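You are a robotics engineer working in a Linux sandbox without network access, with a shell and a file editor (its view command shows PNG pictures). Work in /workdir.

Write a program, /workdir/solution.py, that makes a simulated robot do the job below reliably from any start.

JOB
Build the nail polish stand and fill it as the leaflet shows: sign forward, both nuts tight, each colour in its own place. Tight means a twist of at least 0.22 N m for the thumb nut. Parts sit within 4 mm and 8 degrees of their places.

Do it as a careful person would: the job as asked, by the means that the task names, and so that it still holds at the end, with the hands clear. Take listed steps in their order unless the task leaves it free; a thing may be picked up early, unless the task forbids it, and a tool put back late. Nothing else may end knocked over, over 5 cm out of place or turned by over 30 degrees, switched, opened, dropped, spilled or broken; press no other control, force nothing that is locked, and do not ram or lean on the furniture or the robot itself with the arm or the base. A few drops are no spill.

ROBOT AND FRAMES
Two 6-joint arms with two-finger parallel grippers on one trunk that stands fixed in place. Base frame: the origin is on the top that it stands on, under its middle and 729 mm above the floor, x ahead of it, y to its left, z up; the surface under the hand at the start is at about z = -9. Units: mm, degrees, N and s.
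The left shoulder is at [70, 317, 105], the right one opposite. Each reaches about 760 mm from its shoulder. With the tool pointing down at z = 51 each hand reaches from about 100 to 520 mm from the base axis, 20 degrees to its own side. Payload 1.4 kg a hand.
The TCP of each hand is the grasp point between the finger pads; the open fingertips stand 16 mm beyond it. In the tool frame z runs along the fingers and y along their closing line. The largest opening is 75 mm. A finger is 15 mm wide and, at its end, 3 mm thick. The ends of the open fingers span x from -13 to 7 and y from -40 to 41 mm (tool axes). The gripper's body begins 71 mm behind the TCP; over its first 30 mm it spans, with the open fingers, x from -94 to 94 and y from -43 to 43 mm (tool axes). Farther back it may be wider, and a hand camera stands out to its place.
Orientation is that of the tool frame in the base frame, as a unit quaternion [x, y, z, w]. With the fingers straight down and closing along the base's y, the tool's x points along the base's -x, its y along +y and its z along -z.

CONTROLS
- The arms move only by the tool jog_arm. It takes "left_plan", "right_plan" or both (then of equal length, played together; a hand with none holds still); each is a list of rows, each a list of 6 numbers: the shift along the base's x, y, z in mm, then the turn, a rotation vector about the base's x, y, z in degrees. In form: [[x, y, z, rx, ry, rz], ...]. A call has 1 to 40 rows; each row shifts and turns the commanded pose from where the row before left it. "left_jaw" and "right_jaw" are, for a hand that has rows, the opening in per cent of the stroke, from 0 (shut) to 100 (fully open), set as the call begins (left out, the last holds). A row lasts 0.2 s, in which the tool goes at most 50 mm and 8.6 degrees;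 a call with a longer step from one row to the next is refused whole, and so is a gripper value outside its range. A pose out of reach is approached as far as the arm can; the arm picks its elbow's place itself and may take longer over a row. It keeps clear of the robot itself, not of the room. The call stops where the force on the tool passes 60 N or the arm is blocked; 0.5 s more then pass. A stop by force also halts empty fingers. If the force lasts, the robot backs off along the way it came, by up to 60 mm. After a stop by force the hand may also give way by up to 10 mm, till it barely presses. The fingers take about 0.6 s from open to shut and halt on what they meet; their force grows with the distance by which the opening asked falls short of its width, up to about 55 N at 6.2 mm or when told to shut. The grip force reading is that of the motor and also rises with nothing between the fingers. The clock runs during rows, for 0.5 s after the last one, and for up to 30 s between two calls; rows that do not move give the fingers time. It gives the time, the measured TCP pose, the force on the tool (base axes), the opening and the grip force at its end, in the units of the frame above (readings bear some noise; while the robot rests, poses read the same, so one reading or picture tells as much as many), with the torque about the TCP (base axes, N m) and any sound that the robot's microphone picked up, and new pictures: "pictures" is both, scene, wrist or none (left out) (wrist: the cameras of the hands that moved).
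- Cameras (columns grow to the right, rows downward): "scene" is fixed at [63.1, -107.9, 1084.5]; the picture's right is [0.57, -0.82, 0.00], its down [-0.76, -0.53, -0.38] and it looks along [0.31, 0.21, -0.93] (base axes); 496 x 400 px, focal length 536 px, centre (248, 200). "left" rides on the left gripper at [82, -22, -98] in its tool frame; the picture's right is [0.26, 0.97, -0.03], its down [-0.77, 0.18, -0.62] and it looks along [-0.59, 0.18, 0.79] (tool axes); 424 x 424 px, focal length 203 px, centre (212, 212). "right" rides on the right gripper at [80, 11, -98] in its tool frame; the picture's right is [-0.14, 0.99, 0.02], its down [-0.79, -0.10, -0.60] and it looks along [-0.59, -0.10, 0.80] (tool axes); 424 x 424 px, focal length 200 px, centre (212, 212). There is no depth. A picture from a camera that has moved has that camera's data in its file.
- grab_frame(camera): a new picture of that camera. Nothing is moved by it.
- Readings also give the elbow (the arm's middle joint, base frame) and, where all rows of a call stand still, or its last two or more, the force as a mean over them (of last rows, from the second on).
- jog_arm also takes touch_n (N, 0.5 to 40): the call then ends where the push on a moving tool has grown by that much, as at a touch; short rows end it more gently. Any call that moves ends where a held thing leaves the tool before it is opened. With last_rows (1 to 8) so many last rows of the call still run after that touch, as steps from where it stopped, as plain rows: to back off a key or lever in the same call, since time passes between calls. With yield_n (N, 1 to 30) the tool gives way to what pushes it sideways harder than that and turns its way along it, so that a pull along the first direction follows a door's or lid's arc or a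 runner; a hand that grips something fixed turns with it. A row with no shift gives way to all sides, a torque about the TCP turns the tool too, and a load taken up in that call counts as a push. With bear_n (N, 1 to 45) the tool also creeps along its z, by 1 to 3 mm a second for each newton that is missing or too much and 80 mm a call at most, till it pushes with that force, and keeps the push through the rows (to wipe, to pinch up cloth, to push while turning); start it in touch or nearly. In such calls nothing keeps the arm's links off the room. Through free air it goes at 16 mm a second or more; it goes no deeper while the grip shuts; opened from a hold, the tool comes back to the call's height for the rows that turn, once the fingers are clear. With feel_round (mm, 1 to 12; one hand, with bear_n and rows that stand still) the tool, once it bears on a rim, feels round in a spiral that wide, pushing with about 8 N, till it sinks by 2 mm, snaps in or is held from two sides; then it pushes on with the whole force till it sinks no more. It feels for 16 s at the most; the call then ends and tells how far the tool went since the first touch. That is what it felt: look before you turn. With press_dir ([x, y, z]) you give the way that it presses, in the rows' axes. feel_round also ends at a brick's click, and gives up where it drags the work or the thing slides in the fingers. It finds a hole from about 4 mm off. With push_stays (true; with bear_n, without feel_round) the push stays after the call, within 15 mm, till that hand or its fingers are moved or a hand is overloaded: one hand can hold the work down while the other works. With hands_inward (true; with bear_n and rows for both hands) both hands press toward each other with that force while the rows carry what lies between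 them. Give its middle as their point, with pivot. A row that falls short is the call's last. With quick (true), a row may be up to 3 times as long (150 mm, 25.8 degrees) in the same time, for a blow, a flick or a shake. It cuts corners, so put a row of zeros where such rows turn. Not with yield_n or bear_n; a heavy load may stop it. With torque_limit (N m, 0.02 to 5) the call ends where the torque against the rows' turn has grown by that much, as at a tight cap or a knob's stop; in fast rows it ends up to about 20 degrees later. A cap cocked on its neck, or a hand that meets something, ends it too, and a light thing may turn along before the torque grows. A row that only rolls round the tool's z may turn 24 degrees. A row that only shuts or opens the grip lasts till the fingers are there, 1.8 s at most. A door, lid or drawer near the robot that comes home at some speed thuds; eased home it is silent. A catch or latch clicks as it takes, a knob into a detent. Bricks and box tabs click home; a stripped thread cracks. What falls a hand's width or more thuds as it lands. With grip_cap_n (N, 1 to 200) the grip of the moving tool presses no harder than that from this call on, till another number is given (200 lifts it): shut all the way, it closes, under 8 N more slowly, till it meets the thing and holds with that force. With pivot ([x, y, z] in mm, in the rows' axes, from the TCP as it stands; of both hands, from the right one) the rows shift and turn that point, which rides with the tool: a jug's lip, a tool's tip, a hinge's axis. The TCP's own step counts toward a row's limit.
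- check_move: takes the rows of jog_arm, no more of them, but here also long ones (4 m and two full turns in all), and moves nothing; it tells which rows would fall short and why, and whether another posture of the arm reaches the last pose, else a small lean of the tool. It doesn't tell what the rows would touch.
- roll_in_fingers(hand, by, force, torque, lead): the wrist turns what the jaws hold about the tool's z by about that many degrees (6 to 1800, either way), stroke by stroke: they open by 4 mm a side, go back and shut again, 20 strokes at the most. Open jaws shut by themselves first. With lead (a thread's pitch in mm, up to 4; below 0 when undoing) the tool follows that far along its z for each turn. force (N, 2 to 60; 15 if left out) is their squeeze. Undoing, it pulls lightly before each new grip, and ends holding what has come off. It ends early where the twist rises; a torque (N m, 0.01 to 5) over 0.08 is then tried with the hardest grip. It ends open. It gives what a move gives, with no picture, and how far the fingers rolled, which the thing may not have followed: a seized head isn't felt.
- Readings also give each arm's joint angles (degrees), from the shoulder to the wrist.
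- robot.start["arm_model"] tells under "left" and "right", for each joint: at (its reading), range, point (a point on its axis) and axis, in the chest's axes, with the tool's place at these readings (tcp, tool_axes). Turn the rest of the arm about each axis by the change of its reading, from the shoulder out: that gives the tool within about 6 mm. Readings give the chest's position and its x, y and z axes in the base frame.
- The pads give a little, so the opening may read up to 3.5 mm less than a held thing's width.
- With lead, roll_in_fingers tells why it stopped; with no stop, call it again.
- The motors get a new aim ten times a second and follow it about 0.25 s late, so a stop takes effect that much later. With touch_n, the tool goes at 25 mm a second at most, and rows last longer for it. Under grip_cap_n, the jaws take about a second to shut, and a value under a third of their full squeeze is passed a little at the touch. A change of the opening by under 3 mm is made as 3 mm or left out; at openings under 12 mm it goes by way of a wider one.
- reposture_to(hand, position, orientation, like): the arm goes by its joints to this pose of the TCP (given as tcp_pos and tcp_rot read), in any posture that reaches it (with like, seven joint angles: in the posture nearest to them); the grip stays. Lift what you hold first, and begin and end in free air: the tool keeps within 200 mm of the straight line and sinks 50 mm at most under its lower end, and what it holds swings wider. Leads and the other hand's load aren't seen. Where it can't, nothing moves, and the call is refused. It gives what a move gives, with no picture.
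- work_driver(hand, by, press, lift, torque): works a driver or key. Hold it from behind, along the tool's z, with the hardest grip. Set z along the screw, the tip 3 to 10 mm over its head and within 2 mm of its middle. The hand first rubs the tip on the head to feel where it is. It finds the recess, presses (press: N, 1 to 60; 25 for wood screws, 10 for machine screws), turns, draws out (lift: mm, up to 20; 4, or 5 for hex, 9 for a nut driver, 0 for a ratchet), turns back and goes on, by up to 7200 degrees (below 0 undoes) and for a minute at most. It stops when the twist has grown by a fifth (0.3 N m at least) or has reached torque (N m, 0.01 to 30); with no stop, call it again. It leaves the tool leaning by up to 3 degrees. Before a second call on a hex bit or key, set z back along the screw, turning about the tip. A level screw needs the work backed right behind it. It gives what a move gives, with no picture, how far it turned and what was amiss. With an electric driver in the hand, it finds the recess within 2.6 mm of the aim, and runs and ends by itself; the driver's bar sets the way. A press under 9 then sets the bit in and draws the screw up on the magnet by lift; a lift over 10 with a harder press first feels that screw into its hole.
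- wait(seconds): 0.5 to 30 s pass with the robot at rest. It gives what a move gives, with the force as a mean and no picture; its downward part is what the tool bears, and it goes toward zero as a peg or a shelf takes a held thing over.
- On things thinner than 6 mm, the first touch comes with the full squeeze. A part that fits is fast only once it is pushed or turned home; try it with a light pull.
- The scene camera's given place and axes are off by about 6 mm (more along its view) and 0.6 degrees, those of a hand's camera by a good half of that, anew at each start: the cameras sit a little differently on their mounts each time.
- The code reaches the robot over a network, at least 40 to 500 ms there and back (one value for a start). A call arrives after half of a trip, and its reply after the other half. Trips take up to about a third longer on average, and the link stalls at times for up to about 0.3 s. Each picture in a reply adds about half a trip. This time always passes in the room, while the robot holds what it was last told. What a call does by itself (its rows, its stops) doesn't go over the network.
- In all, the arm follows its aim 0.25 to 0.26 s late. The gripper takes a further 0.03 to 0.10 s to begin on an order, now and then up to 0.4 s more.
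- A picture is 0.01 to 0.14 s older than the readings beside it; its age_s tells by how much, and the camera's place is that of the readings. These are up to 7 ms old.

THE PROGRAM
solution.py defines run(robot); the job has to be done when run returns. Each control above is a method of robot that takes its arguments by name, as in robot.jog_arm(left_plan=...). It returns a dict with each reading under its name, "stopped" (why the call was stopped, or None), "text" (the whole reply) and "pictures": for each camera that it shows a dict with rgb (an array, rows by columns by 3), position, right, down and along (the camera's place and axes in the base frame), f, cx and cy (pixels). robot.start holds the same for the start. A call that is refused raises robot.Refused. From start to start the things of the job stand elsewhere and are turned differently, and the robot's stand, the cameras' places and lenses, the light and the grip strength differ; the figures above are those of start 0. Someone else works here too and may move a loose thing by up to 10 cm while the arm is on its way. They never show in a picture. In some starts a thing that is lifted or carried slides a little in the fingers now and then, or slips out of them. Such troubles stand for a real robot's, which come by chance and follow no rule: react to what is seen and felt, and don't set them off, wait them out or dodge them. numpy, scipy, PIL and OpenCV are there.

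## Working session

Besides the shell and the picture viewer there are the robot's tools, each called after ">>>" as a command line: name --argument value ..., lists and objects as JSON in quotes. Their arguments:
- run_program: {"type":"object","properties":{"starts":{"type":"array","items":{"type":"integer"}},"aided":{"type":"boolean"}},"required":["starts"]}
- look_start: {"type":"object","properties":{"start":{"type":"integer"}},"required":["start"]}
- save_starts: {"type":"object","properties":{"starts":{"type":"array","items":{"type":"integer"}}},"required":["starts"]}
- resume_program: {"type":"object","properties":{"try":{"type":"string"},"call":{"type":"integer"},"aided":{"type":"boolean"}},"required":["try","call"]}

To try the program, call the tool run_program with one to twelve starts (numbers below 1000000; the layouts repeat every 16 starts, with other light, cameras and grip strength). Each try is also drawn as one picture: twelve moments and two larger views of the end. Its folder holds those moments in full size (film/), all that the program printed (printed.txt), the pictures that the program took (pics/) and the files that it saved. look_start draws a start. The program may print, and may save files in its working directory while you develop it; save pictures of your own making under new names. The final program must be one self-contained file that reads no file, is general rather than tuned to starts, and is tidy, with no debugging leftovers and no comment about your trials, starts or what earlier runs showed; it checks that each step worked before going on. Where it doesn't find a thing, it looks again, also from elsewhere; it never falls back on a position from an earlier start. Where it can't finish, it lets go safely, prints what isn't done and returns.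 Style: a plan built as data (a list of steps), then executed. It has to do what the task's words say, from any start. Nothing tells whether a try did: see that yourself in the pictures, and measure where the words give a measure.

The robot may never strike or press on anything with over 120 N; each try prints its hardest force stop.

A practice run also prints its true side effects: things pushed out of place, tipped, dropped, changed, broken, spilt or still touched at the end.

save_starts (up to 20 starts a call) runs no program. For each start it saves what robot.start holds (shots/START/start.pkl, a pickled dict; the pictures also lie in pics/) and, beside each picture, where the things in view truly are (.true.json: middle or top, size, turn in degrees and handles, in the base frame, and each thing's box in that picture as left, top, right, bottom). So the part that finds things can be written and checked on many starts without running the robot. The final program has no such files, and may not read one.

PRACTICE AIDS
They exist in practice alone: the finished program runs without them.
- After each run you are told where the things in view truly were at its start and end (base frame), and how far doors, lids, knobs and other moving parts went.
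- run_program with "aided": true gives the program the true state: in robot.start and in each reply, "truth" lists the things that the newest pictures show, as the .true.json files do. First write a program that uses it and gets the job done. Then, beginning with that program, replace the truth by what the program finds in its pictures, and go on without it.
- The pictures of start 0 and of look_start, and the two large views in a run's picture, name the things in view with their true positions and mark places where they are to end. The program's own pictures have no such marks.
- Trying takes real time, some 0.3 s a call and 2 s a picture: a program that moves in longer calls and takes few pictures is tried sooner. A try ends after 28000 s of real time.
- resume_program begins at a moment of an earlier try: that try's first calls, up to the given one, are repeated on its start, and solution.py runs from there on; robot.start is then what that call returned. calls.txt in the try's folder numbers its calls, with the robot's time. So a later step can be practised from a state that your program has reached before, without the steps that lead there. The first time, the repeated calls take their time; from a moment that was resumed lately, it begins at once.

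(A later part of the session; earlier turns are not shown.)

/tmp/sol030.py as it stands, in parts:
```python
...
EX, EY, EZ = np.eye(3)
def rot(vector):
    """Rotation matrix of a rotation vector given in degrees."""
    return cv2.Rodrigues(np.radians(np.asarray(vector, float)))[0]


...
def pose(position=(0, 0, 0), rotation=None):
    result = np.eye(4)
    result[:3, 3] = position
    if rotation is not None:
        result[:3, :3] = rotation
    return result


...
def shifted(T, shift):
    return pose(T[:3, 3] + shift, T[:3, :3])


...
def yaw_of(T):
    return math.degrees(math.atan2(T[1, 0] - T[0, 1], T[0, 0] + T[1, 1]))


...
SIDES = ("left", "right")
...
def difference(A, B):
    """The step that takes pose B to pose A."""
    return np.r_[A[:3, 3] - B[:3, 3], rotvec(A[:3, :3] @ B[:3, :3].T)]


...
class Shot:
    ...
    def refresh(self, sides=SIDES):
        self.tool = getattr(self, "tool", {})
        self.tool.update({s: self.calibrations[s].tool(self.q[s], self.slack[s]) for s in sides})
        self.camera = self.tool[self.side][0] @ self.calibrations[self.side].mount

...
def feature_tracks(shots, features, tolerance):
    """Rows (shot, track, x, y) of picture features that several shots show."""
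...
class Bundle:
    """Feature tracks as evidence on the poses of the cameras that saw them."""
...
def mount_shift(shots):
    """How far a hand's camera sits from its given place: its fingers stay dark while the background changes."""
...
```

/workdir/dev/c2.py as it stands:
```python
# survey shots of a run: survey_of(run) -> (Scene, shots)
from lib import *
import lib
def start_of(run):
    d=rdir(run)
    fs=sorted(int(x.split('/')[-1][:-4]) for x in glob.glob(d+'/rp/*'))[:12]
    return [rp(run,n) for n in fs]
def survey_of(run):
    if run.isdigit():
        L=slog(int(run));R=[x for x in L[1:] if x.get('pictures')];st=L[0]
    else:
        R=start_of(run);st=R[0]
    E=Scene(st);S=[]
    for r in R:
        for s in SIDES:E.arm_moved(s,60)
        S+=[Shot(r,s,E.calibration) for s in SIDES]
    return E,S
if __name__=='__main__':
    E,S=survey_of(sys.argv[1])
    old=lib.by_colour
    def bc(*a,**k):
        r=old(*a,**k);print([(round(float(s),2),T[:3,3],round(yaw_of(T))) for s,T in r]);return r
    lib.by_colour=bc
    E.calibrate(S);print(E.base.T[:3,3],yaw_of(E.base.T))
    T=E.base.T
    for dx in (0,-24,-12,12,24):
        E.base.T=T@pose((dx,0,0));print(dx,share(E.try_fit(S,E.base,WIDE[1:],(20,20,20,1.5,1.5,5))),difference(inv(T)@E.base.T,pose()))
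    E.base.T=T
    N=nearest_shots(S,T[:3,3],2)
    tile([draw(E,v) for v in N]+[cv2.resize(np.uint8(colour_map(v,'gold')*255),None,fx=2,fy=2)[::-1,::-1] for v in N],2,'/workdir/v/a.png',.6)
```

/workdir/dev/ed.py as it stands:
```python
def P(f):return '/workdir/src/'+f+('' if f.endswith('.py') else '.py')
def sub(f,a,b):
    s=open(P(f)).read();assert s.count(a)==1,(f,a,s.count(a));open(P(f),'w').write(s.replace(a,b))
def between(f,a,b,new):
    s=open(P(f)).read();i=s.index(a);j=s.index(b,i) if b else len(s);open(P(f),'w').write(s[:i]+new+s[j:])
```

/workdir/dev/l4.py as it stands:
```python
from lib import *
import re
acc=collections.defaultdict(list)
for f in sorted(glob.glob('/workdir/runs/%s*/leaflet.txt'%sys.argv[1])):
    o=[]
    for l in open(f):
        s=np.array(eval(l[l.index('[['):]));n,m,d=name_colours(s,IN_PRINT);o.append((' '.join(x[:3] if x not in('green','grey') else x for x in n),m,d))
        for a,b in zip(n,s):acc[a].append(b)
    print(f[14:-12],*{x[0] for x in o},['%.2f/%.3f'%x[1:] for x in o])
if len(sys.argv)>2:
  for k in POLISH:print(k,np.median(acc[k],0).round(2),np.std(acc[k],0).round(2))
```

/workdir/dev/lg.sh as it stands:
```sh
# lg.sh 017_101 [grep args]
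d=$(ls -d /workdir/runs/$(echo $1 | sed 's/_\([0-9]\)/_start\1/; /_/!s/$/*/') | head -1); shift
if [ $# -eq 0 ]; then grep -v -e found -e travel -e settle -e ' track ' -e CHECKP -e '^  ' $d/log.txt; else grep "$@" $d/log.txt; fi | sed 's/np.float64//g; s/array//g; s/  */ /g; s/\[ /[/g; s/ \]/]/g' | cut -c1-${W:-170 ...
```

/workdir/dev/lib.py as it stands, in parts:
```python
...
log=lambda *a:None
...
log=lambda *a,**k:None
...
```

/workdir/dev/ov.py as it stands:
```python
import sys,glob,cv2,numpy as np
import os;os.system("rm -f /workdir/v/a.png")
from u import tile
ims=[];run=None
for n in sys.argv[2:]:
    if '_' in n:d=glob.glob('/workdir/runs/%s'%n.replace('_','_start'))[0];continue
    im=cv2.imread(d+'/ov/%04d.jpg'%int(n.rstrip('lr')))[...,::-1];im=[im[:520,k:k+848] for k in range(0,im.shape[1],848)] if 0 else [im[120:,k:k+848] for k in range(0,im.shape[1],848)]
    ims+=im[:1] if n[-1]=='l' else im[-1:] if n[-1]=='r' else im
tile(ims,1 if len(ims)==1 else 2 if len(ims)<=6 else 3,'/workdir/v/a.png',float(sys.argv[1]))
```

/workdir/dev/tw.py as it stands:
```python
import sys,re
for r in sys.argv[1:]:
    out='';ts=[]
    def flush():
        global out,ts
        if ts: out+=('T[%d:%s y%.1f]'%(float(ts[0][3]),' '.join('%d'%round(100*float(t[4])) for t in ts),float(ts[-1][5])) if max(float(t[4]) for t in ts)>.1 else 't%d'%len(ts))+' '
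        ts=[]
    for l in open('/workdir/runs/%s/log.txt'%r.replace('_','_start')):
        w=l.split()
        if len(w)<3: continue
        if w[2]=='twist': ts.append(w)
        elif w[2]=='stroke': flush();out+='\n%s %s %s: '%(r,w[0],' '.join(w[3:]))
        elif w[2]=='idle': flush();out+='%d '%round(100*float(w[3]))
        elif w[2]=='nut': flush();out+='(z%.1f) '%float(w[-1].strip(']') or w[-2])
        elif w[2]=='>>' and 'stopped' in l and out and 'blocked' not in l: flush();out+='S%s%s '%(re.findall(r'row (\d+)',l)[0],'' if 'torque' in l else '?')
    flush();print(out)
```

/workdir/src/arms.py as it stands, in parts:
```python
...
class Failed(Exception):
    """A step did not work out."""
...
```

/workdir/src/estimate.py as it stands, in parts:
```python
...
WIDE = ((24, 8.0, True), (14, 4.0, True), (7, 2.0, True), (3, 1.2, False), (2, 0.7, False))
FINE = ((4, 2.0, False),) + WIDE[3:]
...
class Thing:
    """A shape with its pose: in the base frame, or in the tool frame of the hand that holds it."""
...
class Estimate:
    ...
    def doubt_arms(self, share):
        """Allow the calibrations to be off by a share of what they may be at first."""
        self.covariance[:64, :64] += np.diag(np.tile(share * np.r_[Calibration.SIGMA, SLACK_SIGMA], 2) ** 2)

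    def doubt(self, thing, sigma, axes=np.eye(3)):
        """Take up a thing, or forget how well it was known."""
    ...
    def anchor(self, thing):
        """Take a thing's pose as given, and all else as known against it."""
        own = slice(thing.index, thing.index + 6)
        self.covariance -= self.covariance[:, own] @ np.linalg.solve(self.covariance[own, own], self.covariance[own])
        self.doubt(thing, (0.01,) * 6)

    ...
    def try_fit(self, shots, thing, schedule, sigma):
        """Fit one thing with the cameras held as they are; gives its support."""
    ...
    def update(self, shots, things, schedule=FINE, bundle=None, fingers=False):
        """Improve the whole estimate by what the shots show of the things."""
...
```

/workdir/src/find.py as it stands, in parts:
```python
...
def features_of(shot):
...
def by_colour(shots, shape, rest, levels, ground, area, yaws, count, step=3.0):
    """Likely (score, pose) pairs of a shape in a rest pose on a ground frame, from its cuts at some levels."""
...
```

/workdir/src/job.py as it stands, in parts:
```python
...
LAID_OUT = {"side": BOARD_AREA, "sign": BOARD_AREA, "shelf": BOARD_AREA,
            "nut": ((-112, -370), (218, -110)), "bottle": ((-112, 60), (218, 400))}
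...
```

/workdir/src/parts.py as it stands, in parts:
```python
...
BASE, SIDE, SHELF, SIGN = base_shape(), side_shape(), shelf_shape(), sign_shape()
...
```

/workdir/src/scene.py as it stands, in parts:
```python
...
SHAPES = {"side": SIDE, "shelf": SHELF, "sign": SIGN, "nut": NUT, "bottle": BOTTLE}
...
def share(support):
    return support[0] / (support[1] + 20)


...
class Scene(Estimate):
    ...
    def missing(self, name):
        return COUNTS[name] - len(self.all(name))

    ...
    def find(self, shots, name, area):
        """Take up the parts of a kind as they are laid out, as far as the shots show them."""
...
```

```bash
cd /workdir/dev && cat > /tmp/p.py <<'E'
import sys;sys.path.insert(0,'/workdir/dev')
from ed import *
between('scene','    def calibrate(self, shots):','        self.anchor(base)',
'''    def base_in(self, shots):
        """The pose of the base as the shots show it."""
        guesses = [by_colour(shots, BASE, pose(), [10], pose(EZ * z), ((100, -300), (550, 500)), np.arange(-90, 90, 4), 1)[0]
                   for z in range(-6, 50, 9)]
        bases = [Thing("base", BASE, T @ pose(EX * along)) for _, T in sorted(guesses, key=lambda guess: -guess[0])[:2]
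                 for along in (0, -10, 10, -20, 20)]
        merits = {base: share(self.try_fit(shots, base, WIDE[1:], (20, 20, 20, 1.5, 1.5, 5))) for base in bases}
        log("base", np.array(list(merits.values())))  # DEV
        if max(merits.values()) < 0.45:
            raise Failed("the base is not in sight")
        return max(bases, key=merits.get).T

    def calibrate(self, shots):
        """Calibrate both arms from many shots, and tie them together by the base, which both see."""
        for side, calibration in self.calibration.items():
            calibration.mount = shifted(calibration.mount, mount_shift([shot for shot in shots if shot.side == side]))
        self.update(shots[:8], [], FINE[1:], fingers=True)
        for shot in shots:
            shot.maps.clear()
            shot.refresh()
        features, with_fingers = [features_of(shot) for shot in shots], self.covariance
        for tolerance, scales in ((0.2, (8, 4, 2, 1)), (0.012, (1, 0.6))):
            self.covariance = with_fingers.copy()
            bundle = Bundle(shots, feature_tracks(shots, features, tolerance))
            self.update(shots, [], [(0, scale, False) for scale in scales], bundle)
        self.doubt_arms(1)
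        seen = {side: self.base_in([shot for shot in shots if shot.side == side]) for side in SIDES}
        middle = sum(seen.values()) / 2
        log("apart", difference(*seen.values()))  # DEV
        for side, calibration in self.calibration.items():
            calibration.foot = shifted(calibration.foot, (middle - seen[side])[:3, 3])
        self.base = base = Thing("base", BASE, pose(middle[:3, 3], rot(EZ * yaw_of(middle))))
        base.seat = (0, 0, 0)
        self.doubt(base, (30, 30, 30, 0.01, 0.01, 5))
        untaught = self.covariance
        self.update(shots, [base], WIDE[1:4], bundle, fingers=True)
        self.covariance = untaught
        self.update(shots, [base], FINE, Bundle(shots, feature_tracks(shots, features, 0.012)), fingers=True)
''')
E
python /tmp/p.py; cat > c5.py <<'E'
from c2 import *
import lib
for run in sys.argv[1:]:
    E,S=survey_of(run);L=[]
    lib.log=lambda *a,**k:L.append(a)
    t0=time.process_time();E.calibrate(S);t1=time.process_time()-t0
    sup=[round(float(share(E.try_fit([s for s in S if s.side==side],E.base,FINE[-1:],(.01,)*6))),2) for side in SIDES]
    for name,area in LAID_OUT.items():E.find(S,name,area)
    F=[a for a in L if a[0]=='found']
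    lo=[round(float(min([a[-1] for a in F if a[1]==k],default=0)),2) for k in SHAPES]
    print(run,[round(float(a[1].max()),2) for a in L if a[0]=='base'],[a[1].round(0) for a in L if a[0]=='apart'][0],sup,lo,{k:E.missing(k) for k in SHAPES if E.missing(k)},[round(a[2][0]) for a in F if a[1]=='side'],'t %.0f'%t1,flush=True)
E
(python c5.py 034_189 034_177 034_178 034_179 034_180 034_181 034_182 034_183 034_184 034_185 034_186 034_190 032_173 032_174 032_160 > /tmp/a.txt 2>&1 &  python c5.py 96 97 98 99 100 101 102 103 104 105 106 107 108 109 110 111 > /tmp/b.txt 2>&1; wait); cat /tmp/a.txt /tmp/b.txt
```

```text
034_189 [0.95, 0.95] [31.  1. -6.  0. -0. -0.] [0.98, 0.96] [0.9, 0.98, 0.95, 0.86, 0.67] {'bottle': 1} [137, 199] t 6
034_177 [0.87, 0.9] [-1. -1.  3.  0.  1.  0.] [0.88, 0.92] [0.8, 0.96, 0.92, 0.86, 0.69] {} [137, 181] t 7
034_178 [0.89, 0.91] [ 0. -1. -0.  0.  0.  0.] [0.96, 0.92] [0.85, 0.96, 0.92, 0.82, 0.8] {} [137, 176] t 7
034_179 [0.94, 0.92] [ 0.  0. -0.  0. -0. -0.] [0.95, 0.96] [0.83, 0.96, 0.95, 0.86, 0.68] {} [120, 180] t 7
034_180 [0.93, 0.82] [-0.  0. -0. -0.  0. -0.] [0.94, 0.83] [0.79, 0.96, 0.84, 0.82, 0.73] {} [156, 200] t 7
034_181 [0.94, 0.83] [ 1. -0. -2.  0. -0.  0.] [0.95, 0.84] [0.85, 0.92, 0.9, 0.82, 0.76] {} [119, 199] t 7
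034_182 [0.95, 0.87] [-0. -0.  0. -0. -0. -0.] [0.96, 0.89] [0.87, 0.96, 0.88, 0.87, 0.83] {} [137, 199] t 7
034_183 [0.94, 0.94] [-0. -1. -2. -0. -0. -0.] [0.96, 0.97] [0.82, 0.95, 0.95, 0.84, 0.8] {} [137, 183] t 6
034_184 [0.91, 0.96] [-1. -2.  1. -0.  0. -0.] [0.92, 0.97] [0.84, 0.97, 0.96, 0.84, 0.72] {} [137, 199] t 7
034_185 [0.97, 0.96] [ 0. -0. -1.  0. -0. -0.] [0.98, 0.96] [0.85, 0.97, 0.96, 0.85, 0.78] {'bottle': 1} [137, 199] t 7
034_186 [0.96, 0.97] [ 0. -1.  0. -0.  0.  0.] [0.97, 0.97] [0.84, 0.97, 0.96, 0.88, 0.82] {'bottle': 2} [154, 180] t 7
034_190 [0.96, 0.94] [ 0. -0.  0. -0.  0. -0.] [0.96, 0.94] [0.88, 0.98, 0.86, 0.84, 0.77] {} [137, 199] t 8
032_173 [0.96, 0.88] [ 5.  7. -5. -0. -0. -0.] [0.98, 0.87] [0.89, 0.96, 0.89, 0.85, 0.74] {'bottle': 1} [137, 199] t 7
032_174 [0.96, 0.94] [-0.  0.  2. -0.  0. -0.] [0.96, 0.95] [0.88, 0.96, 0.95, 0.84, 0.68] {} [137, 198] t 7
032_160 [0.92, 0.92] [-1. -3.  2.  0.  0. -0.] [0.97, 0.92] [0.73, 0.98, 0.91, 0.87, 0.77] {'side': 1} [174] t 7
96 [0.96, 0.9] [ 0.  2. -0.  0.  0.  0.] [0.98, 0.91] [0.91, 0.98, 0.92, 0.86, 0.78] {} [137, 174] t 7
97 [0.93, 0.95] [-1.  0.  2. -0.  0.  0.] [0.94, 0.95] [0.84, 0.96, 0.95, 0.86, 0.75] {} [137, 181] t 7
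98 [0.85, 0.97] [ 2.  2. -0.  0.  0. -0.] [0.87, 0.97] [0.76, 0.98, 0.97, 0.81, 0.66] {} [137, 176] t 7
99 [0.95, 0.85] [ 1.  1. -1. -0.  0.  0.] [0.95, 0.84] [0.82, 0.97, 0.89, 0.83, 0.76] {} [120, 180] t 7
100 [0.89, 0.94] [-0. -0. -0. -0. -0.  0.] [0.91, 0.95] [0.79, 0.95, 0.93, 0.83, 0.67] {} [156, 199] t 7
101 [0.94, 0.94] [-0.  1.  1.  0. -0. -0.] [0.95, 0.96] [0.87, 0.97, 0.95, 0.86, 0.77] {} [119, 199] t 6
102 [0.89, 0.96] [-4.  2.  2. -0.  1.  0.] [0.89, 0.97] [0.83, 0.98, 0.96, 0.82, 0.7] {} [137, 199] t 6
103 [0.89, 0.95] [ 1.  1. -1. -0. -0. -0.] [0.94, 0.95] [0.79, 0.97, 0.94, 0.85, 0.75] {} [137, 183] t 7
104 [0.96, 0.96] [ 1.  1. -1.  0. -0. -0.] [0.97, 0.97] [0.87, 0.92, 0.95, 0.86, 0.78] {} [137, 199] t 7
105 [0.94, 0.93] [ 1. -0. -0.  0.  0.  0.] [0.97, 0.93] [0.88, 0.98, 0.94, 0.84, 0.85] {'bottle': 1} [137, 199] t 8
106 [0.94, 0.97] [-0. -1.  1. -0.  0.  0.] [0.95, 0.97] [0.86, 0.98, 0.97, 0.88, 0.82] {'bottle': 2} [154, 181] t 7
107 [0.85, 0.95] [-0. -0.  1.  0.  0. -0.] [0.87, 0.96] [0.84, 0.94, 0.95, 0.84, 0.65] {} [122, 200] t 7
108 [0.95, 0.97] [-1. -0.  2.  0.  0. -0.] [0.97, 0.97] [0.88, 0.97, 0.93, 0.85, 0.8] {} [119, 176] t 6
109 [0.94, 0.92] [ 2.  2. -1. -0. -0.  0.] [0.97, 0.93] [0.89, 0.97, 0.94, 0.87, 0.76] {'bottle': 1} [137, 199] t 7
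110 [0.93, 0.97] [-1. -2.  1. -0.  0. -0.] [0.93, 0.95] [0.79, 0.98, 0.88, 0.84, 0.71] {} [137, 199] t 7
111 [0.92, 0.97] [ 0.  0.  1. -0.  0. -0.] [0.93, 0.97] [0.87, 0.97, 0.94, 0.86, 0.75] {} [118, 199] t 8
```

```bash
cd /workdir; for s in 183 184; do sh dev/lg.sh 034_$s -B8 -A6 "FAILED the stand" | cut -c1-170; echo; done; sh dev/lg.sh 034_186 -A40 "STEP check the filled" | cut -c1-150 | head -40; python dev/tw.py 034 | cut -c1-250; cd dev; python l4.py 034
```

```text
170 377 track shelf [-0.07 0.04 -0.1 -0.16 -0.05 0.11] 0.71 275.24
172 384 ALIGN left [0.34 0.32 0.3 0.25 0.78] 1033.38
172 384 ALIGN right [0.43 0.41 0.28 0.26 0.35] 411.69
172 384 track shelf [0.04 0.02 -0.11 -0.1 0.04 0.04] 0.74 401.47
172 384 peck [-8.77 -1.9 1.36 -5.75 -1.89 3.5] [0.58 -0.42 -0.87] [0. 0. 0. 0. 0. 0.] 4.00
174 388 ALIGN left [0.57 0.55 0.65 0.34 0.67] 1031.30
174 388 ALIGN right [0.39 0.31 0.36 0.37 0.45] 432.30
174 388 track shelf [0.1 -0.02 -0.39 -0.36 0.58 0.54] 0.66 299.06
174 388 FAILED the stand is not where it was
174 388 CHECKPOINT cpu 79
174 388 STEP fit the back shelf
176 396 travel right [-10. -28. 6. -14. 0. 0.] 3
178 403 travel left [-49.58 -51.44 21.13 -14.11 5.81 90.3] 2
180 406 ALIGN left [0.48 0.74] 983.96
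180 406 travel left [-49.08 -51.78 21.43 -15.89 5.63 89.1] 2

215 436 track sign [0.02 0.14 -0.39 -0.1 0.09 -0.03] 0.92 288.37
215 436 peck [-2.73 -13.29 0.58 2.71 -13.54 -8.09] [-2.47 0.73 -1.57] [0. 7.98 0. 0.37 -0.13 0.56] 5.50
217 439 ALIGN left [0.41 0.39 0.31 0.19 0.77] 874.36
217 439 track sign [0.09 0.09 -0.33 -0.03 0.03 0.03] 0.89 286.51
217 439 peck [-8.55 -13.66 0.62 3.55 -13.45 -5.6] [-1.79 0.79 -3.48] [0.07 13.14 0. 0.65 -0.22 1.17] 7.00
219 443 ALIGN left [0.33 0.31 0.19 0.16 0.25] 873.05
219 443 ALIGN right [0.49 0.48 0.44 0.4 0.43] 632.34
219 443 track sign [0.04 -0.06 0.08 0.1 0.08 -0.06] 0.91 279.83
219 443 FAILED the stand is not where it was
219 443 CHECKPOINT cpu 78
219 443 STEP fit the sign
221 447 travel right [-10. -28. 6. -14. 0. 0.] 2
223 453 travel left [-35.1 -35.38 10.35 -8.24 -3.69 -1.09] 2
225 456 ALIGN left [0.24 0.21 0.25 0.19 0.27] 1174.19
225 456 travel left [35.31 -13.56 20.21 -12.12 -41.69 -113.87] 2

968 1959 STEP check the filled stand
968 1959 travel right [-10. -28. 6. -14. 0. 0.] 2
970 1966 travel left [-60.23 7.32 -6.78 -6.11 19.41 49.52] 2
972 1968 travel left [30. -28. 6. -14. 0. 0.] 2
974 1972 travel right [69.61 21.71 -34.42 -11.22 -21.03 -96.42] 2
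976 1977 track bottle [1.68 1.16 -0.36 0.88 -1.77 -0.04] 0.88 97.65
976 1977 inspect orange orange [1.38 1.51 -0.51]
976 1977 track bottle [1.38 0.18 -0.41 0.11 -1.18 -0.01] 0.82 79.41
976 1977 inspect pink pink [0.21 -0.93 -0.53]
976 1977 track bottle [0.59 0.14 0.26 0.17 -0.92 0.] 0.92 106.04
976 1977 inspect blue blue [-0.67 0.75 -0.03]
976 1977 track bottle [0.36 -0.39 -0.4 -0.42 0.22 0.09] 0.86 59.10
976 1977 inspect black black [-1.2 -0.97 -0.6]
976 1977 track bottle [0.85 0.41 0.21 0.84 -1.33 -0.2] 0.87 105.77
976 1977 inspect red red [-0.54 0.51 -0.43]
976 1977 track bottle [0.49 0.01 -0.23 0.02 -0.39 -0.19] 0.88 106.08
976 1977 inspect brown brown [-0.09 -1.17 -0.6]
976 1977 track bottle [0.75 0.04 -0.03 0.04 0. -0.03] 0.81 49.51
976 1977 inspect grey grey [-0.42 -0.76 -0.19]
976 1977 track bottle [0.05 -0.07 -0.01 -0.19 -0.08 -0.03] 0.95 104.01
976 1977 inspect yellow yellow [-0.84 -0.86 -0.22]
976 1977 track bottle [-0.24 0.06 0.13 -0.01 0.06 0.01] 0.90 69.21
976 1977 inspect green green [-1.18 -0.77 -0.08]
976 1977 track bottle [-1.73 0.15 0.42 0.2 0.36 0.03] 0.84 60.02
976 1977 inspect purple purple [-4.08 -0.55 0.35]
976 1977 track bottle [-0.17 0.02 0.05 0.03 0.07 -0.17] 0.89 94.96
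976 1977 inspect teal teal [-1.28 0.47 -0.11]
976 1977 track bottle [0.44 0.15 -0.08 0.14 -0.26 0.04] 0.85 83.18
976 1977 inspect white white [0.51 0.93 -0.17]
976 1977 FAILED a bottle is not in its place
976 1977 CHECKPOINT cpu 239
976 1977 STEP fill pocket 3 of the back row
976 1977 travel right [-10. -28. 6. -14. 0. 0.] 2
978 1992 travel left [-24.51 -54.86 52.2 -60.81 -35.49 -34.71] 2
980 1998 travel left [30. -28. 6. -14. 0. 0.] 2
982 2003 travel right [76.55 -2.28 36.43 -104.34 -39.64 16.65] 3
984 2009 track bottle [1.72 0.23 -0.07 -0.04 -1.16 0.] 0.79 89.91
984 2009 CHECKPOINT cpu 242
984 2009 STEP check the filled stand
984 2009 travel right [-10. -28. 6. -14. 0. 0.] 3
034_start177 whi grey pur bla blu bro ora pin red tea yel green ['0.27/0.099', '0.28/0.043']
034_start178 whi grey ora bla pur blu tea pin red bro yel green ['0.16/0.132', '0.14/0.130']
034_start179 whi grey ora bla pur blu tea pin red bro yel green ['0.13/0.118', '0.04/0.125']
034_start180 whi grey blu bla pur tea ora pin red green yel bro ['0.06/0.092', '0.19/0.127']
034_start181 whi grey ora bla pur blu tea pin red bro yel green ['0.28/0.128', '0.11/0.081']
034_start182 whi grey pur bla green blu bro pin red tea yel ora ['0.30/0.142', '0.07/0.123']
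034_start183 whi grey ora bla pur blu tea pin red bro yel green ['0.08/0.124', '0.06/0.132']
034_start184 whi grey pur bla ora tea green pin red blu yel bro ['0.19/0.114', '0.05/0.110']
034_start185 whi grey ora bla pur blu tea pin red bro yel green ['0.14/0.108', '0.09/0.104']
034_start186 whi grey pur bla ora tea green pin red blu yel bro ['0.14/0.137', '0.06/0.126']
034_start190 whi grey pur bla ora tea green pin red blu yel bro ['0.06/0.085', '0.09/0.108', '0.11/0.087']Traceback (most recent call last):
  File "/workdir/dev/tw.py", line 8, in <module>
    for l in open('/workdir/runs/%s/log.txt'%r.replace('_','_start')):
             ~~~~^^^^^^^^^^^^^^^^^^^^^^^^^^^^^^^^^^^^^^^^^^^^^^^^^^^^
FileNotFoundError: [Errno 2] No such file or directory: '/workdir/runs/034/log.txt'
```

```bash
cd /workdir && cat dev/lp.sh; sh dev/lp.sh 034_183 150 172 | cut -c1-170; echo;  sh dev/lp.sh 034_184 192 217 | cut -c1-170; sh dev/lg.sh 034_183 STAND;sh dev/lg.sh 034_184 STAND; cd dev; python ov.py .6 034_184 211 213 215
```

```text
# lp.sh RUN from to : compact log
r=$1; a=$2; b=$3; shift 3
W=${W:-150} sh /workdir/dev/lg.sh $r -e hops -e peck -e home -e FAIL -e SLIP -e LOST -e released -e gripped -e STAND -e "set down" -e search -e ">>" "$@" | awk -v a=$a -v b=$b '$1>=a&&$1<=b' | sed -E 's/(peck \[[^]]*\] \[[^]]*\]) \[([^ ]* [^ ]*).*\]/\1 \2/; s/(\.[0-9])[0-9]/\1/g; s/^([0-9]+) [0-9]+/\1/'
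153 released [-0.5 -0.8 -0.1 0.0 -0.1 -0.0]
153 hops [('right', (5.0), ([0., 0., 11.]), ([0. , 0.5, -0.8]), ([35., 0., 76.]))]
160 gripped 41.8 54.5 [0.1 -0.3 -1.0 0.0 -0.0 0.0]
172 peck [-8.7 -1.9 1.3 -5.7 -1.8 3.5] [0.5 -0.4 -0.8] 0. 0. 4.0

192 set down [-0.7 0.6 0.0 0.1 0.0 0.1]
196 released [-1.1 0.1 -0.1 -0.3 0.2 -0.0]
203 gripped 4.5 51.1 [0.6 -0.0 -0.4 0.2 0.1 0.1]
213 peck [-1.4 -12.7 0.3 1.6 -12.8 -6.5] [-1.9 0.7 -0.9] 0. 0. 4.0
215 peck [-2.7 -13.2 0.5 2.7 -13.5 -8.0] [-2.4 0.7 -1.5] 0. 7.9 5.5
217 peck [-8.5 -13.6 0.6 3.5 -13.4 -5.6] [-1.7 0.7 -3.4] 0.0 13.1 7.0
184 416 STAND [0.1 0.18 0.07 0. 0. -0.04] [(0.6911329981646447), (0.6712653568196787), (0.6489572707239174), (0.39382982271257616), (0.4249337217714006), (0.4817851150046
231 472 STAND [-0.09 0.63 0.06 0. -0. 0.04] [(0.8203687901585178), (0.779605988810861), (0.6861862938454681), (0.3595243669433154), (0.7019772871095153), (0.2899876399124
```

View /workdir/v/a.png

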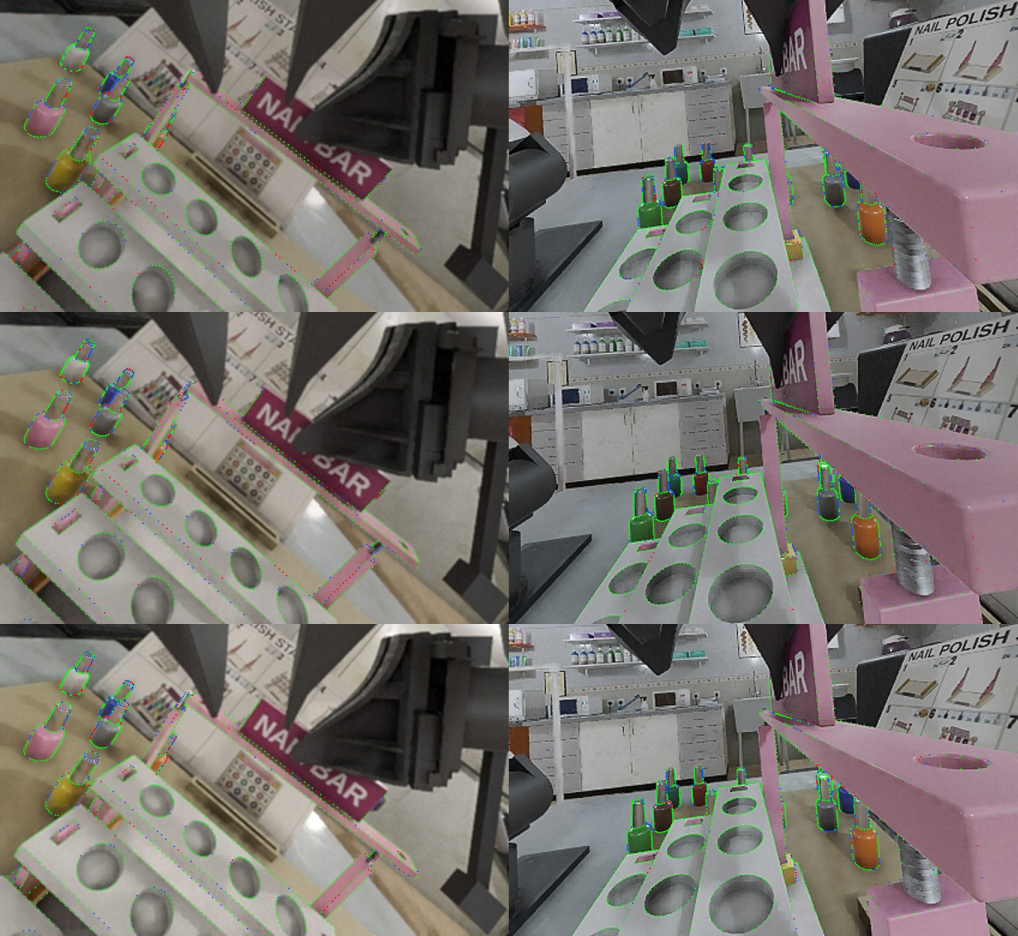

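```bash
cd /workdir && awk '$1>=203 && $1<=213' runs/034_start184/log.txt | cut -c1-170;  awk '$1>=160 && $1<=172' runs/034_start183/log.txt | cut -c1-170; cat src/arms.py
```

```text
203 415 gripped 4.50 51.10 [ 0.67 -0.07 -0.49  0.21  0.11  0.18]
206 418 track sign [ 0.27  0.02  0.19  0.32  0.17 -0.49] 0.84 102.87
206 418 travel right [ 49.99  32.65 -36.09 -44.99  32.3   25.31] 3
208 424 travel left [ -0.05 -39.49  23.05 -28.41 -20.35  23.45] 2
211 427 ALIGN left [0.63 0.61 0.6  0.57 0.73] 821.18
211 427 track sign [ 0.27  0.18 -0.74 -0.55  0.19  0.63] 0.90 287.45
212 430 track sign [-0.07 -0.05 -0.04 -0.08 -0.    0.12] 0.92 287.75
213 433 track sign [ 0.09  0.   -0.1   0.04  0.05 -0.1 ] 0.91 285.22
213 433 peck [ -1.4  -12.7    0.32   1.69 -12.85  -6.59] [-1.96  0.72 -0.9 ] [0. 0. 0. 0. 0. 0.] 4.00
160 356 gripped 41.80 54.50 [ 0.11 -0.32 -1.04  0.05 -0.07  0.04]
163 359 track shelf [-0.15  0.08 -0.06 -0.09 -0.02  0.06] 0.93 187.65
163 359 travel right [ 57.85  39.28 -38.88 -33.17  15.56  21.11] 5
165 368 travel left [-110.91  -55.04   44.06  -10.81   66.3   104.59] 2
168 371 ALIGN left [0.52 0.53 0.5  0.49 0.78] 1032.94
168 371 ALIGN right [0.47 0.41 0.4  0.25 0.44] 391.29
168 371 track shelf [-0.01 -0.01 -0.21 -0.43  0.02  0.39] 0.75 378.70
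170 377 ALIGN right [0.39 0.38 0.37 0.39 0.79] 409.67
170 377 track shelf [-0.07  0.04 -0.1  -0.16 -0.05  0.11] 0.71 275.24
172 384 ALIGN left [0.34 0.32 0.3  0.25 0.78] 1033.38
172 384 ALIGN right [0.43 0.41 0.28 0.26 0.35] 411.69
172 384 track shelf [ 0.04  0.02 -0.11 -0.1   0.04  0.04] 0.74 401.47
172 384 peck [-8.77 -1.9   1.36 -5.75 -1.89  3.5 ] [ 0.58 -0.42 -0.87] [0. 0. 0. 0. 0. 0.] 4.00


# ---------------------------------------------------------------- driving the joints

FULLY_OPEN = 75.0


class Failed(Exception):
    """A step did not work out."""


class Stopped(Failed):
    """The robot ended a move early."""


class NoWay(Failed):
    """An arm cannot go where it should."""


def tool_at(side, q):
    return chain(side, q)[-1]


def paced(side, waypoints, millimetres=40.0, degrees=6.5):
    """Joint angles, row by row, along straight lines between waypoints, easing in and out."""
    rows = []
    for a, b in zip(waypoints, waypoints[1:]):
        poses = [tool_at(side, a + (b - a) * t) for t in np.linspace(0, 1, 6)]
        steps = np.array([difference(B, A) for A, B in zip(poses, poses[1:])]).reshape(-1, 2, 3)
        need = 5 * (np.linalg.norm(steps, axis=2) / (millimetres, degrees)).max()
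        shares = np.ones(1) if need < 0.3 else np.r_[0.3, np.ones(math.ceil(max(need - 0.6, 0))), 0.3]
        rows += [a + (b - a) * t for t in np.cumsum(shares) / shares.sum()]
    return rows


class Friction:
    """By how much each joint trails its command: a bias, a lag against its way of turning and a sag with reach."""

    def __init__(self):
        self.state = np.c_[np.zeros(6), [0.28, 0.48, 0.5, 0.4, 0.48, 0.46], [0, -0.4, -0.1, 0, 0, 0]]
        self.covariance = np.tile(np.diag([0.15 ** 2, 0.12 ** 2, 0.2 ** 2]), (6, 1, 1))
        self.way = np.zeros(6)

    def _terms(self, q):
        return np.c_[np.ones(6), self.way, np.full(6, (q[1] - 5) / 30)]

    def lead(self, q, turn):
        """How far the command has to lead the joints after they turn by this much more."""
        self.way = np.clip(self.way + turn / 0.15, -1, 1)
        return (self.state * self._terms(q)).sum(1)

    def learn(self, q, lag, turned):
        self.covariance[:, 0, 0] += 0.02 ** 2 + 0.0008 * min(turned.max(), 40)
        self.covariance[:, 1, 1] += 0.01 ** 2
        for joint in np.flatnonzero((turned > 0.3) & (np.abs(self.way) == 1)):
            row = self._terms(q)[joint]
            gain = self.covariance[joint] @ row / (row @ self.covariance[joint] @ row + 0.2 ** 2)
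            self.state[joint] += gain * np.clip(lag[joint] - row @ self.state[joint], -1, 1)
            self.covariance[joint] -= np.outer(gain, row @ self.covariance[joint])


class Drive:
    """The robot's controls in terms of joint angles, with what was last commanded and read."""

    def __init__(self, robot, scene):
        self.robot, self.scene = robot, scene
        self.q = {side: read_joints(robot.start, side) for side in SIDES}
        self.command = dict(self.q)
        self._note(robot.start)

    def _note(self, reply):
        self.reply = reply
        for side in SIDES:
            q = read_joints(reply, side)
            if np.abs(q - self.q[side]).max() > 0.3:
                self.scene.arm_moved(side, np.abs(q - self.q[side]).max())
            self.q[side] = q

    def play(self, paths, opening=None, look=(), **options):
        """Command rows of joint angles for one or both arms; gives the shots of the cameras in look."""
        paths = {side: [self.command[side]] + list(paths.get(side, [])) for side in {*paths, *look}}
        stops = [np.array([path[min(k, len(path) - 1)] for path in paths.values()])
                 for k in range(max(map(len, paths.values())) + bool(look))]

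        def steps(start, end):
            return np.array([difference(tool_at(side, b), tool_at(side, a)) for side, a, b in zip(paths, start, end)])

        aims = stops[:1]
        for start, end in zip(stops, stops[1:]):
            pieces = int((np.linalg.norm(steps(start, end).reshape(-1, 2, 3), axis=2) / (45, 8.05)).max()) + 1
            aims += list(np.linspace(start, end, pieces + 1)[1:])
        for side, width in (opening or {}).items():
            options[side + "_jaw"] = float(np.clip(100 * width / FULLY_OPEN, 0, 100))
        while len(aims) > 1:
            some, aims = aims[:41], aims[40:]
            rows = np.array([steps(start, end) for start, end in zip(some, some[1:])]).round(4)
            plans = {side + "_plan": rows[:, n].tolist() for n, side in enumerate(paths)}
            if np.ptp(some, axis=0).max() > 5 and "fall short" in (verdict := self.robot.check_move(**plans)["text"]):
                raise NoWay(verdict)
            if look and len(aims) < 2:
                options["pictures"] = "wrist"
            self._note(self.robot.jog_arm(**plans, **options))
            halted = [side for side in paths if self.reply["stopped"] or side + " hand out of reach" in self.reply["text"]]
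            self.command.update({side: self.q[side] if side in halted else q for side, q in zip(paths, some[-1])})
            if halted:
                raise Stopped(self.reply["stopped"] or "the %s hand is out of reach" % halted[0])
        return [Shot(self.reply, side, self.scene.calibration) for side in look]


# ---------------------------------------------------------------- one arm among the things

HOME = {"left": np.array([30.0, -28, 6, -14, 0, 0]), "right": np.array([-10.0, -28, 6, -14, 0, 0])}
LEVERS = np.radians([450, 450, 400, 280, 200, 130])  # mm that the hand goes for each degree
TRAVEL_GAP, ARMS_GAP = 16.0, 36.0


class Arm:
    def __init__(self, side, drive, scene):
        self.side, self.drive, self.scene = side, drive, scene
        self.calibration = scene.calibration[side]
        self.friction = Friction()
        self.random = np.random.default_rng(len(side))
        self.held = self.other = self.grasp = self.way_out = self.taken = None
        self.balked = []

    @property
    def q(self):
        return self.drive.q[self.side]

    @property
    def width(self):
        return self.drive.reply[self.side + "_width"]

    @property
    def tool(self):
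        return self.calibration.tool(self.q)[0]

    def carrying(self, T, height=0.0):
        """The tool pose that brings the held thing so far above a pose."""
        return shifted(T, EZ * height) @ inv(self.held.T)

    def solids(self, q=None):
        solids = arm_solids(self.calibration, self.q if q is None else q, self.width)
        return solids + ([(self.held.shape, solids[-1][1] @ self.held.T)] if self.held else [])

    def room(self, without=(), more=()):
        """What the arm must keep clear of, apart from the other arm."""
        things = [(thing.shape, thing.T) for thing in self.scene.things if not thing.holder and thing not in without]
        feet = [(LINK_SHAPES[0], calibration.foot) for calibration in self.scene.calibration.values()]
        return Obstacles(things + self.scene.fixtures + feet + list(more))

    def balls(self, width=None):
        balls = hand_balls(self.width if width is None else width, self.calibration.mount)
        return np.vstack([balls, moved_balls(self.held.T, self.held.shape.balls())]) if self.held else balls

    def gap(self, q, room, balls):
        frames = self.calibration.frames(q)
        links = np.vstack([moved_balls(frames[link], some) for link, some in LINK_BALLS.items()])
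        return min(room.gap(moved_balls(frames[-1], balls)), room.gap(links))

    def route(self, goal, width=None):
        """Waypoints from here to the goal that keep clear of everything; a load rather goes up first, then across."""
        room, balls = self.room(more=self.other.solids()), self.balls(width)
        ends = np.array([self.q, goal])
        end_gaps = np.array([self.gap(q, room, balls) for q in ends])

        def spare(q):
            away = np.linalg.norm((q - ends) * LEVERS, axis=1)
            wanted = min(care * TRAVEL_GAP, (end_gaps - 1.5 + 0.06 * care ** 2 * away).min())
            return self.gap(q, room, balls) - wanted

        @functools.lru_cache(None)
        def is_free(i, j):
            length, gone = np.abs(nodes[j] - nodes[i]) @ LEVERS, 3.0
            while gone < length:
                left = spare(nodes[i] + (nodes[j] - nodes[i]) * gone / length)
                if left < 0:
                    return False
                gone += 8 + left
            return True

        def above(share, height):
            """Joint angles for a place so far along the straight way, and so high above it."""
            start, here, end = (self.calibration.tool(ends[0] + (goal - ends[0]) * t)[0] for t in (0, share, 1))
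            return self.calibration.roughly_for(pose((start + (end - start) * share)[:3, 3] + EZ * height, here[:3, :3]))[0]

        def scattered(count):
            """Joint angles above the straight way, then such as lie around those found so far."""
            if count and len(nodes) == 2:
                shares = (0, 1, 0.3, 0.6) if self.held else (0, 1)
                yield from itertools.starmap(above, itertools.product(shares, (15, 32, 52, 75, 100, 135)))
            for _ in range(count - 1):
                a, b = (nodes[k] for k in self.random.integers(min(len(nodes), 30), size=2))
                spread = self.random.normal((0, -12, -8, 0, 0, 0), (8, 8, 8, 10, 12, 15)) * self.random.uniform(0.2, 1.4)
                yield a + (b - a) * max(0, self.random.uniform(-0.5, 0.5)) + spread

        nodes = list(ends)
        for count, care in ((0, 1), *[(1, 1)] * bool(self.held), (40, 1), (80, 0.85), (160, 0.65)):
            if care < 1:
                is_free.cache_clear()
            for q in scattered(count):
                q = np.clip(q, JOINT_LOW + 2, JOINT_HIGH - 2)
                if q[2] > -55 and spare(q) > 0:
                    nodes.append(q)
            lengths = spatial.distance.squareform(spatial.distance.pdist(np.array(nodes) * LEVERS)) + 60
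            if self.held:
                places = np.array([tool_at(self.side, q)[:2, 3] for q in nodes])
                lengths[0, np.linalg.norm(places - places[0], axis=1) < 15] *= 0.4
            for _ in range(3 * len(nodes)):
                before = sparse.csgraph.dijkstra(lengths, indices=0, return_predecessors=True)[1]
                if before[1] < 0:
                    break
                way = [1]
                while way[0]:
                    way.insert(0, before[way[0]])
                blocked = next((pair for pair in zip(way, way[1:]) if not is_free(*sorted(pair))), None)
                if blocked is None:
                    return [nodes[i] for i in way]
                lengths[blocked] = lengths[blocked[::-1]] = 0
        raise NoWay("the %s arm has no free way" % self.side)

    def follow(self, path, opening=None, look=(), touching=False, **options):
        """Go along joint readings."""
        passed = [self.q] + path
        commands = [q + self.friction.lead(q, q - before) for before, q in zip(passed, path)]
        shots = self.drive.play({self.side: commands}, None if opening is None else {self.side: opening}, look, **options)
        if not touching:
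            log("fr", self.side[0], *self.q, *(commands[-1] - self.q), *self.friction.way, *(path[-1] - self.q), *(path[-1] - passed[max(len(passed) - 4, 0)]), file="friction.txt")  # DEV
            self.friction.learn(self.q, commands[-1] - self.q, np.ptp(passed, axis=0))
        return shots

    def go(self, goal, opening=None, look=()):
        """Go through free air to joint readings while the other arm stays where it is."""
        waypoints = self.route(goal, max(self.width, opening or 0))
        log("travel", self.side, goal, len(waypoints))  # DEV
        return self.follow(paced(self.side, waypoints, 28 if self.held else 36), opening, look)

    def travel(self, goal, opening=None, look=()):
        """Go through free air to joint readings or to a tool pose; the other arm makes way if it has to."""
        goal = self.calibration.readings_for(goal) if np.ndim(goal) == 2 else goal
        if self.gap(goal, Obstacles(self.other.solids()), self.balls(max(self.width, opening or 0))) < ARMS_GAP - 4:
            self.other.go_home()
        for make_way in (self.other.go_home, self.go_home):
            with contextlib.suppress(NoWay):
                return self.go(goal, opening, look)
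            log("NOWAY", self.side)  # DEV
            make_way()
        return self.go(goal, opening, look)

    def return_to(self, T):
        """Come back to a tool pose after making way."""
        if np.linalg.norm(difference(self.tool, T)) > 25:
            self.travel(T)

    def go_home(self):
        if np.abs(self.q - HOME[self.side]).max() > 3:
            try:
                self.go(HOME[self.side])
            except NoWay:
                self.other.go(HOME[self.other.side])
                self.go(HOME[self.side])

    def line(self, start, end, step):
        """Joint readings along the straight way between two tool poses."""
        change = difference(end, start)
        count = math.ceil(max(np.linalg.norm(change[:3]) / step, np.linalg.norm(change[3:]) / 4, 0.1))
        return [self.calibration.readings_for(nudged(start, change * k / count)) for k in range(1, count + 1)]

    def move(self, T, step=12.0, **options):
        return self.follow(self.line(self.tool, T, step), **options)

    def lift(self, height, step):
        """Go straight up, and once more if friction keeps the hand back."""
        goal = shifted(self.tool, EZ * height)
        self.move(goal, step)
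        short = goal[2, 3] - self.tool[2, 3]
        if short > 4:
            self.move(shifted(goal, EZ * min(short, 10)), step)

    def dip(self, start, end, **options):
        """Go back to one pose and from there to another, so that every joint's friction is known."""
        top, rest = self.calibration.readings_for(start), self.line(start, end, 2.5)
        return self.follow([top, top + 0.4 * np.sign(top - rest[-1]), top] + rest, **options)

    def settle(self, T, away, within=1.3):
        """Come to a tool pose from a little way off, till the TCP is within so many mm of it."""
        for attempt in range(6):
            log("  settle", difference(self.tool, T))  # DEV
            if np.linalg.norm(difference(self.tool, T)[:3] * (1, 1, 0.6)) < within + 0.2 * attempt:
                break
            self.dip(shifted(T, 4 * unit(away)), T)
        if np.linalg.norm(difference(self.tool, T)[:3]) > within + 3.5:
            raise Failed("the %s hand does not get there" % self.side)

    @contextlib.contextmanager
    def trying(self, T):
        """Note a tool pose as one that has not worked, if what is done at it fails."""
        self.balked.append(T)
        yield
        self.balked.pop()

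    def misgiving(self, T):
        """The extra cost of a tool pose like those that have not worked."""
        return sum(3 * math.exp(-np.sum((difference(T, other) / 28) ** 2)) for other in self.balked)

    def grip(self, opening, look=(), **options):
        """Move the fingers while the arm keeps its command."""
        return self.drive.play({self.side: [self.drive.command[self.side]]}, {self.side: opening}, look, **options)

    def look(self):
        return self.drive.play({}, look=[self.side])

    def viewpoint(self, points, others=(), unlike=(), elevation=40.0, reach=(120, 420), facing=(0, 0, 0)):
        """Joint readings from which the camera sees the points well, from another side than the eyes in unlike."""
        points = np.asarray(points, float)
        middle, balls = points.mean(0), self.balls()
        rooms = [(self.room(), 24)] + [(Obstacles(others), ARMS_GAP) for _ in others[:1]]
        blockers = [(thing.shape, thing.T) for thing in self.scene.things if not thing.holder] + list(others)
        mount, tools, choices = self.calibration.mount, [self.tool], []
        heading = math.degrees(math.atan2(*(middle - ARM_FOOT[self.side])[1::-1]))
        for yaw, lean, roll, far, x, y in self.random.uniform((-130, -25, -45, reach[0], -0.5, -0.75),
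                                                              (130, 75, 45, reach[1], 0.5, -0.1), (2000, 6)):
            R = hand_turn(heading + yaw, lean, roll)
            tools.append(pose(middle - R @ apply(mount, far * unit((x, y, 1))), R))
        for T in tools:
            q, margin = (self.q, 99) if T is tools[0] else self.calibration.roughly_for(T)
            if margin > 3 and q[2] > -42:
                camera = T @ mount
                local, toward = apply(inv(camera), points), unit(camera[:3, 3] - middle)
                framed = (np.abs(local[:, :2] / np.maximum(local[:, 2:], 1) - (0, -0.42)) < (0.8, 0.45)).all(1)
                cost = (max(np.linalg.norm(local.mean(0)), reach[0]) / 100 + abs(math.degrees(math.asin(toward[2])) - elevation) / 25
                        + 6 * (1 - framed.mean()) + sum(2.5 * (toward @ unit(eye - middle)) ** 4 for eye in unlike)
                        - 4 * toward @ facing + np.abs(q - self.q).max() / 200 + 0.6 * (q is not self.q))
                choices.append((cost, q, camera[:3, 3]))
        best = (np.inf, None)
        for cost, q, eye in sorted(choices, key=lambda choice: choice[0]):
            if cost < best[0] and all(self.gap(q, room, balls) > gap for room, gap in rooms):
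                best = min(best, (cost + 4 * hidden(eye, points, blockers, 1).mean(), q), key=lambda choice: choice[0])
        return best[1]
```

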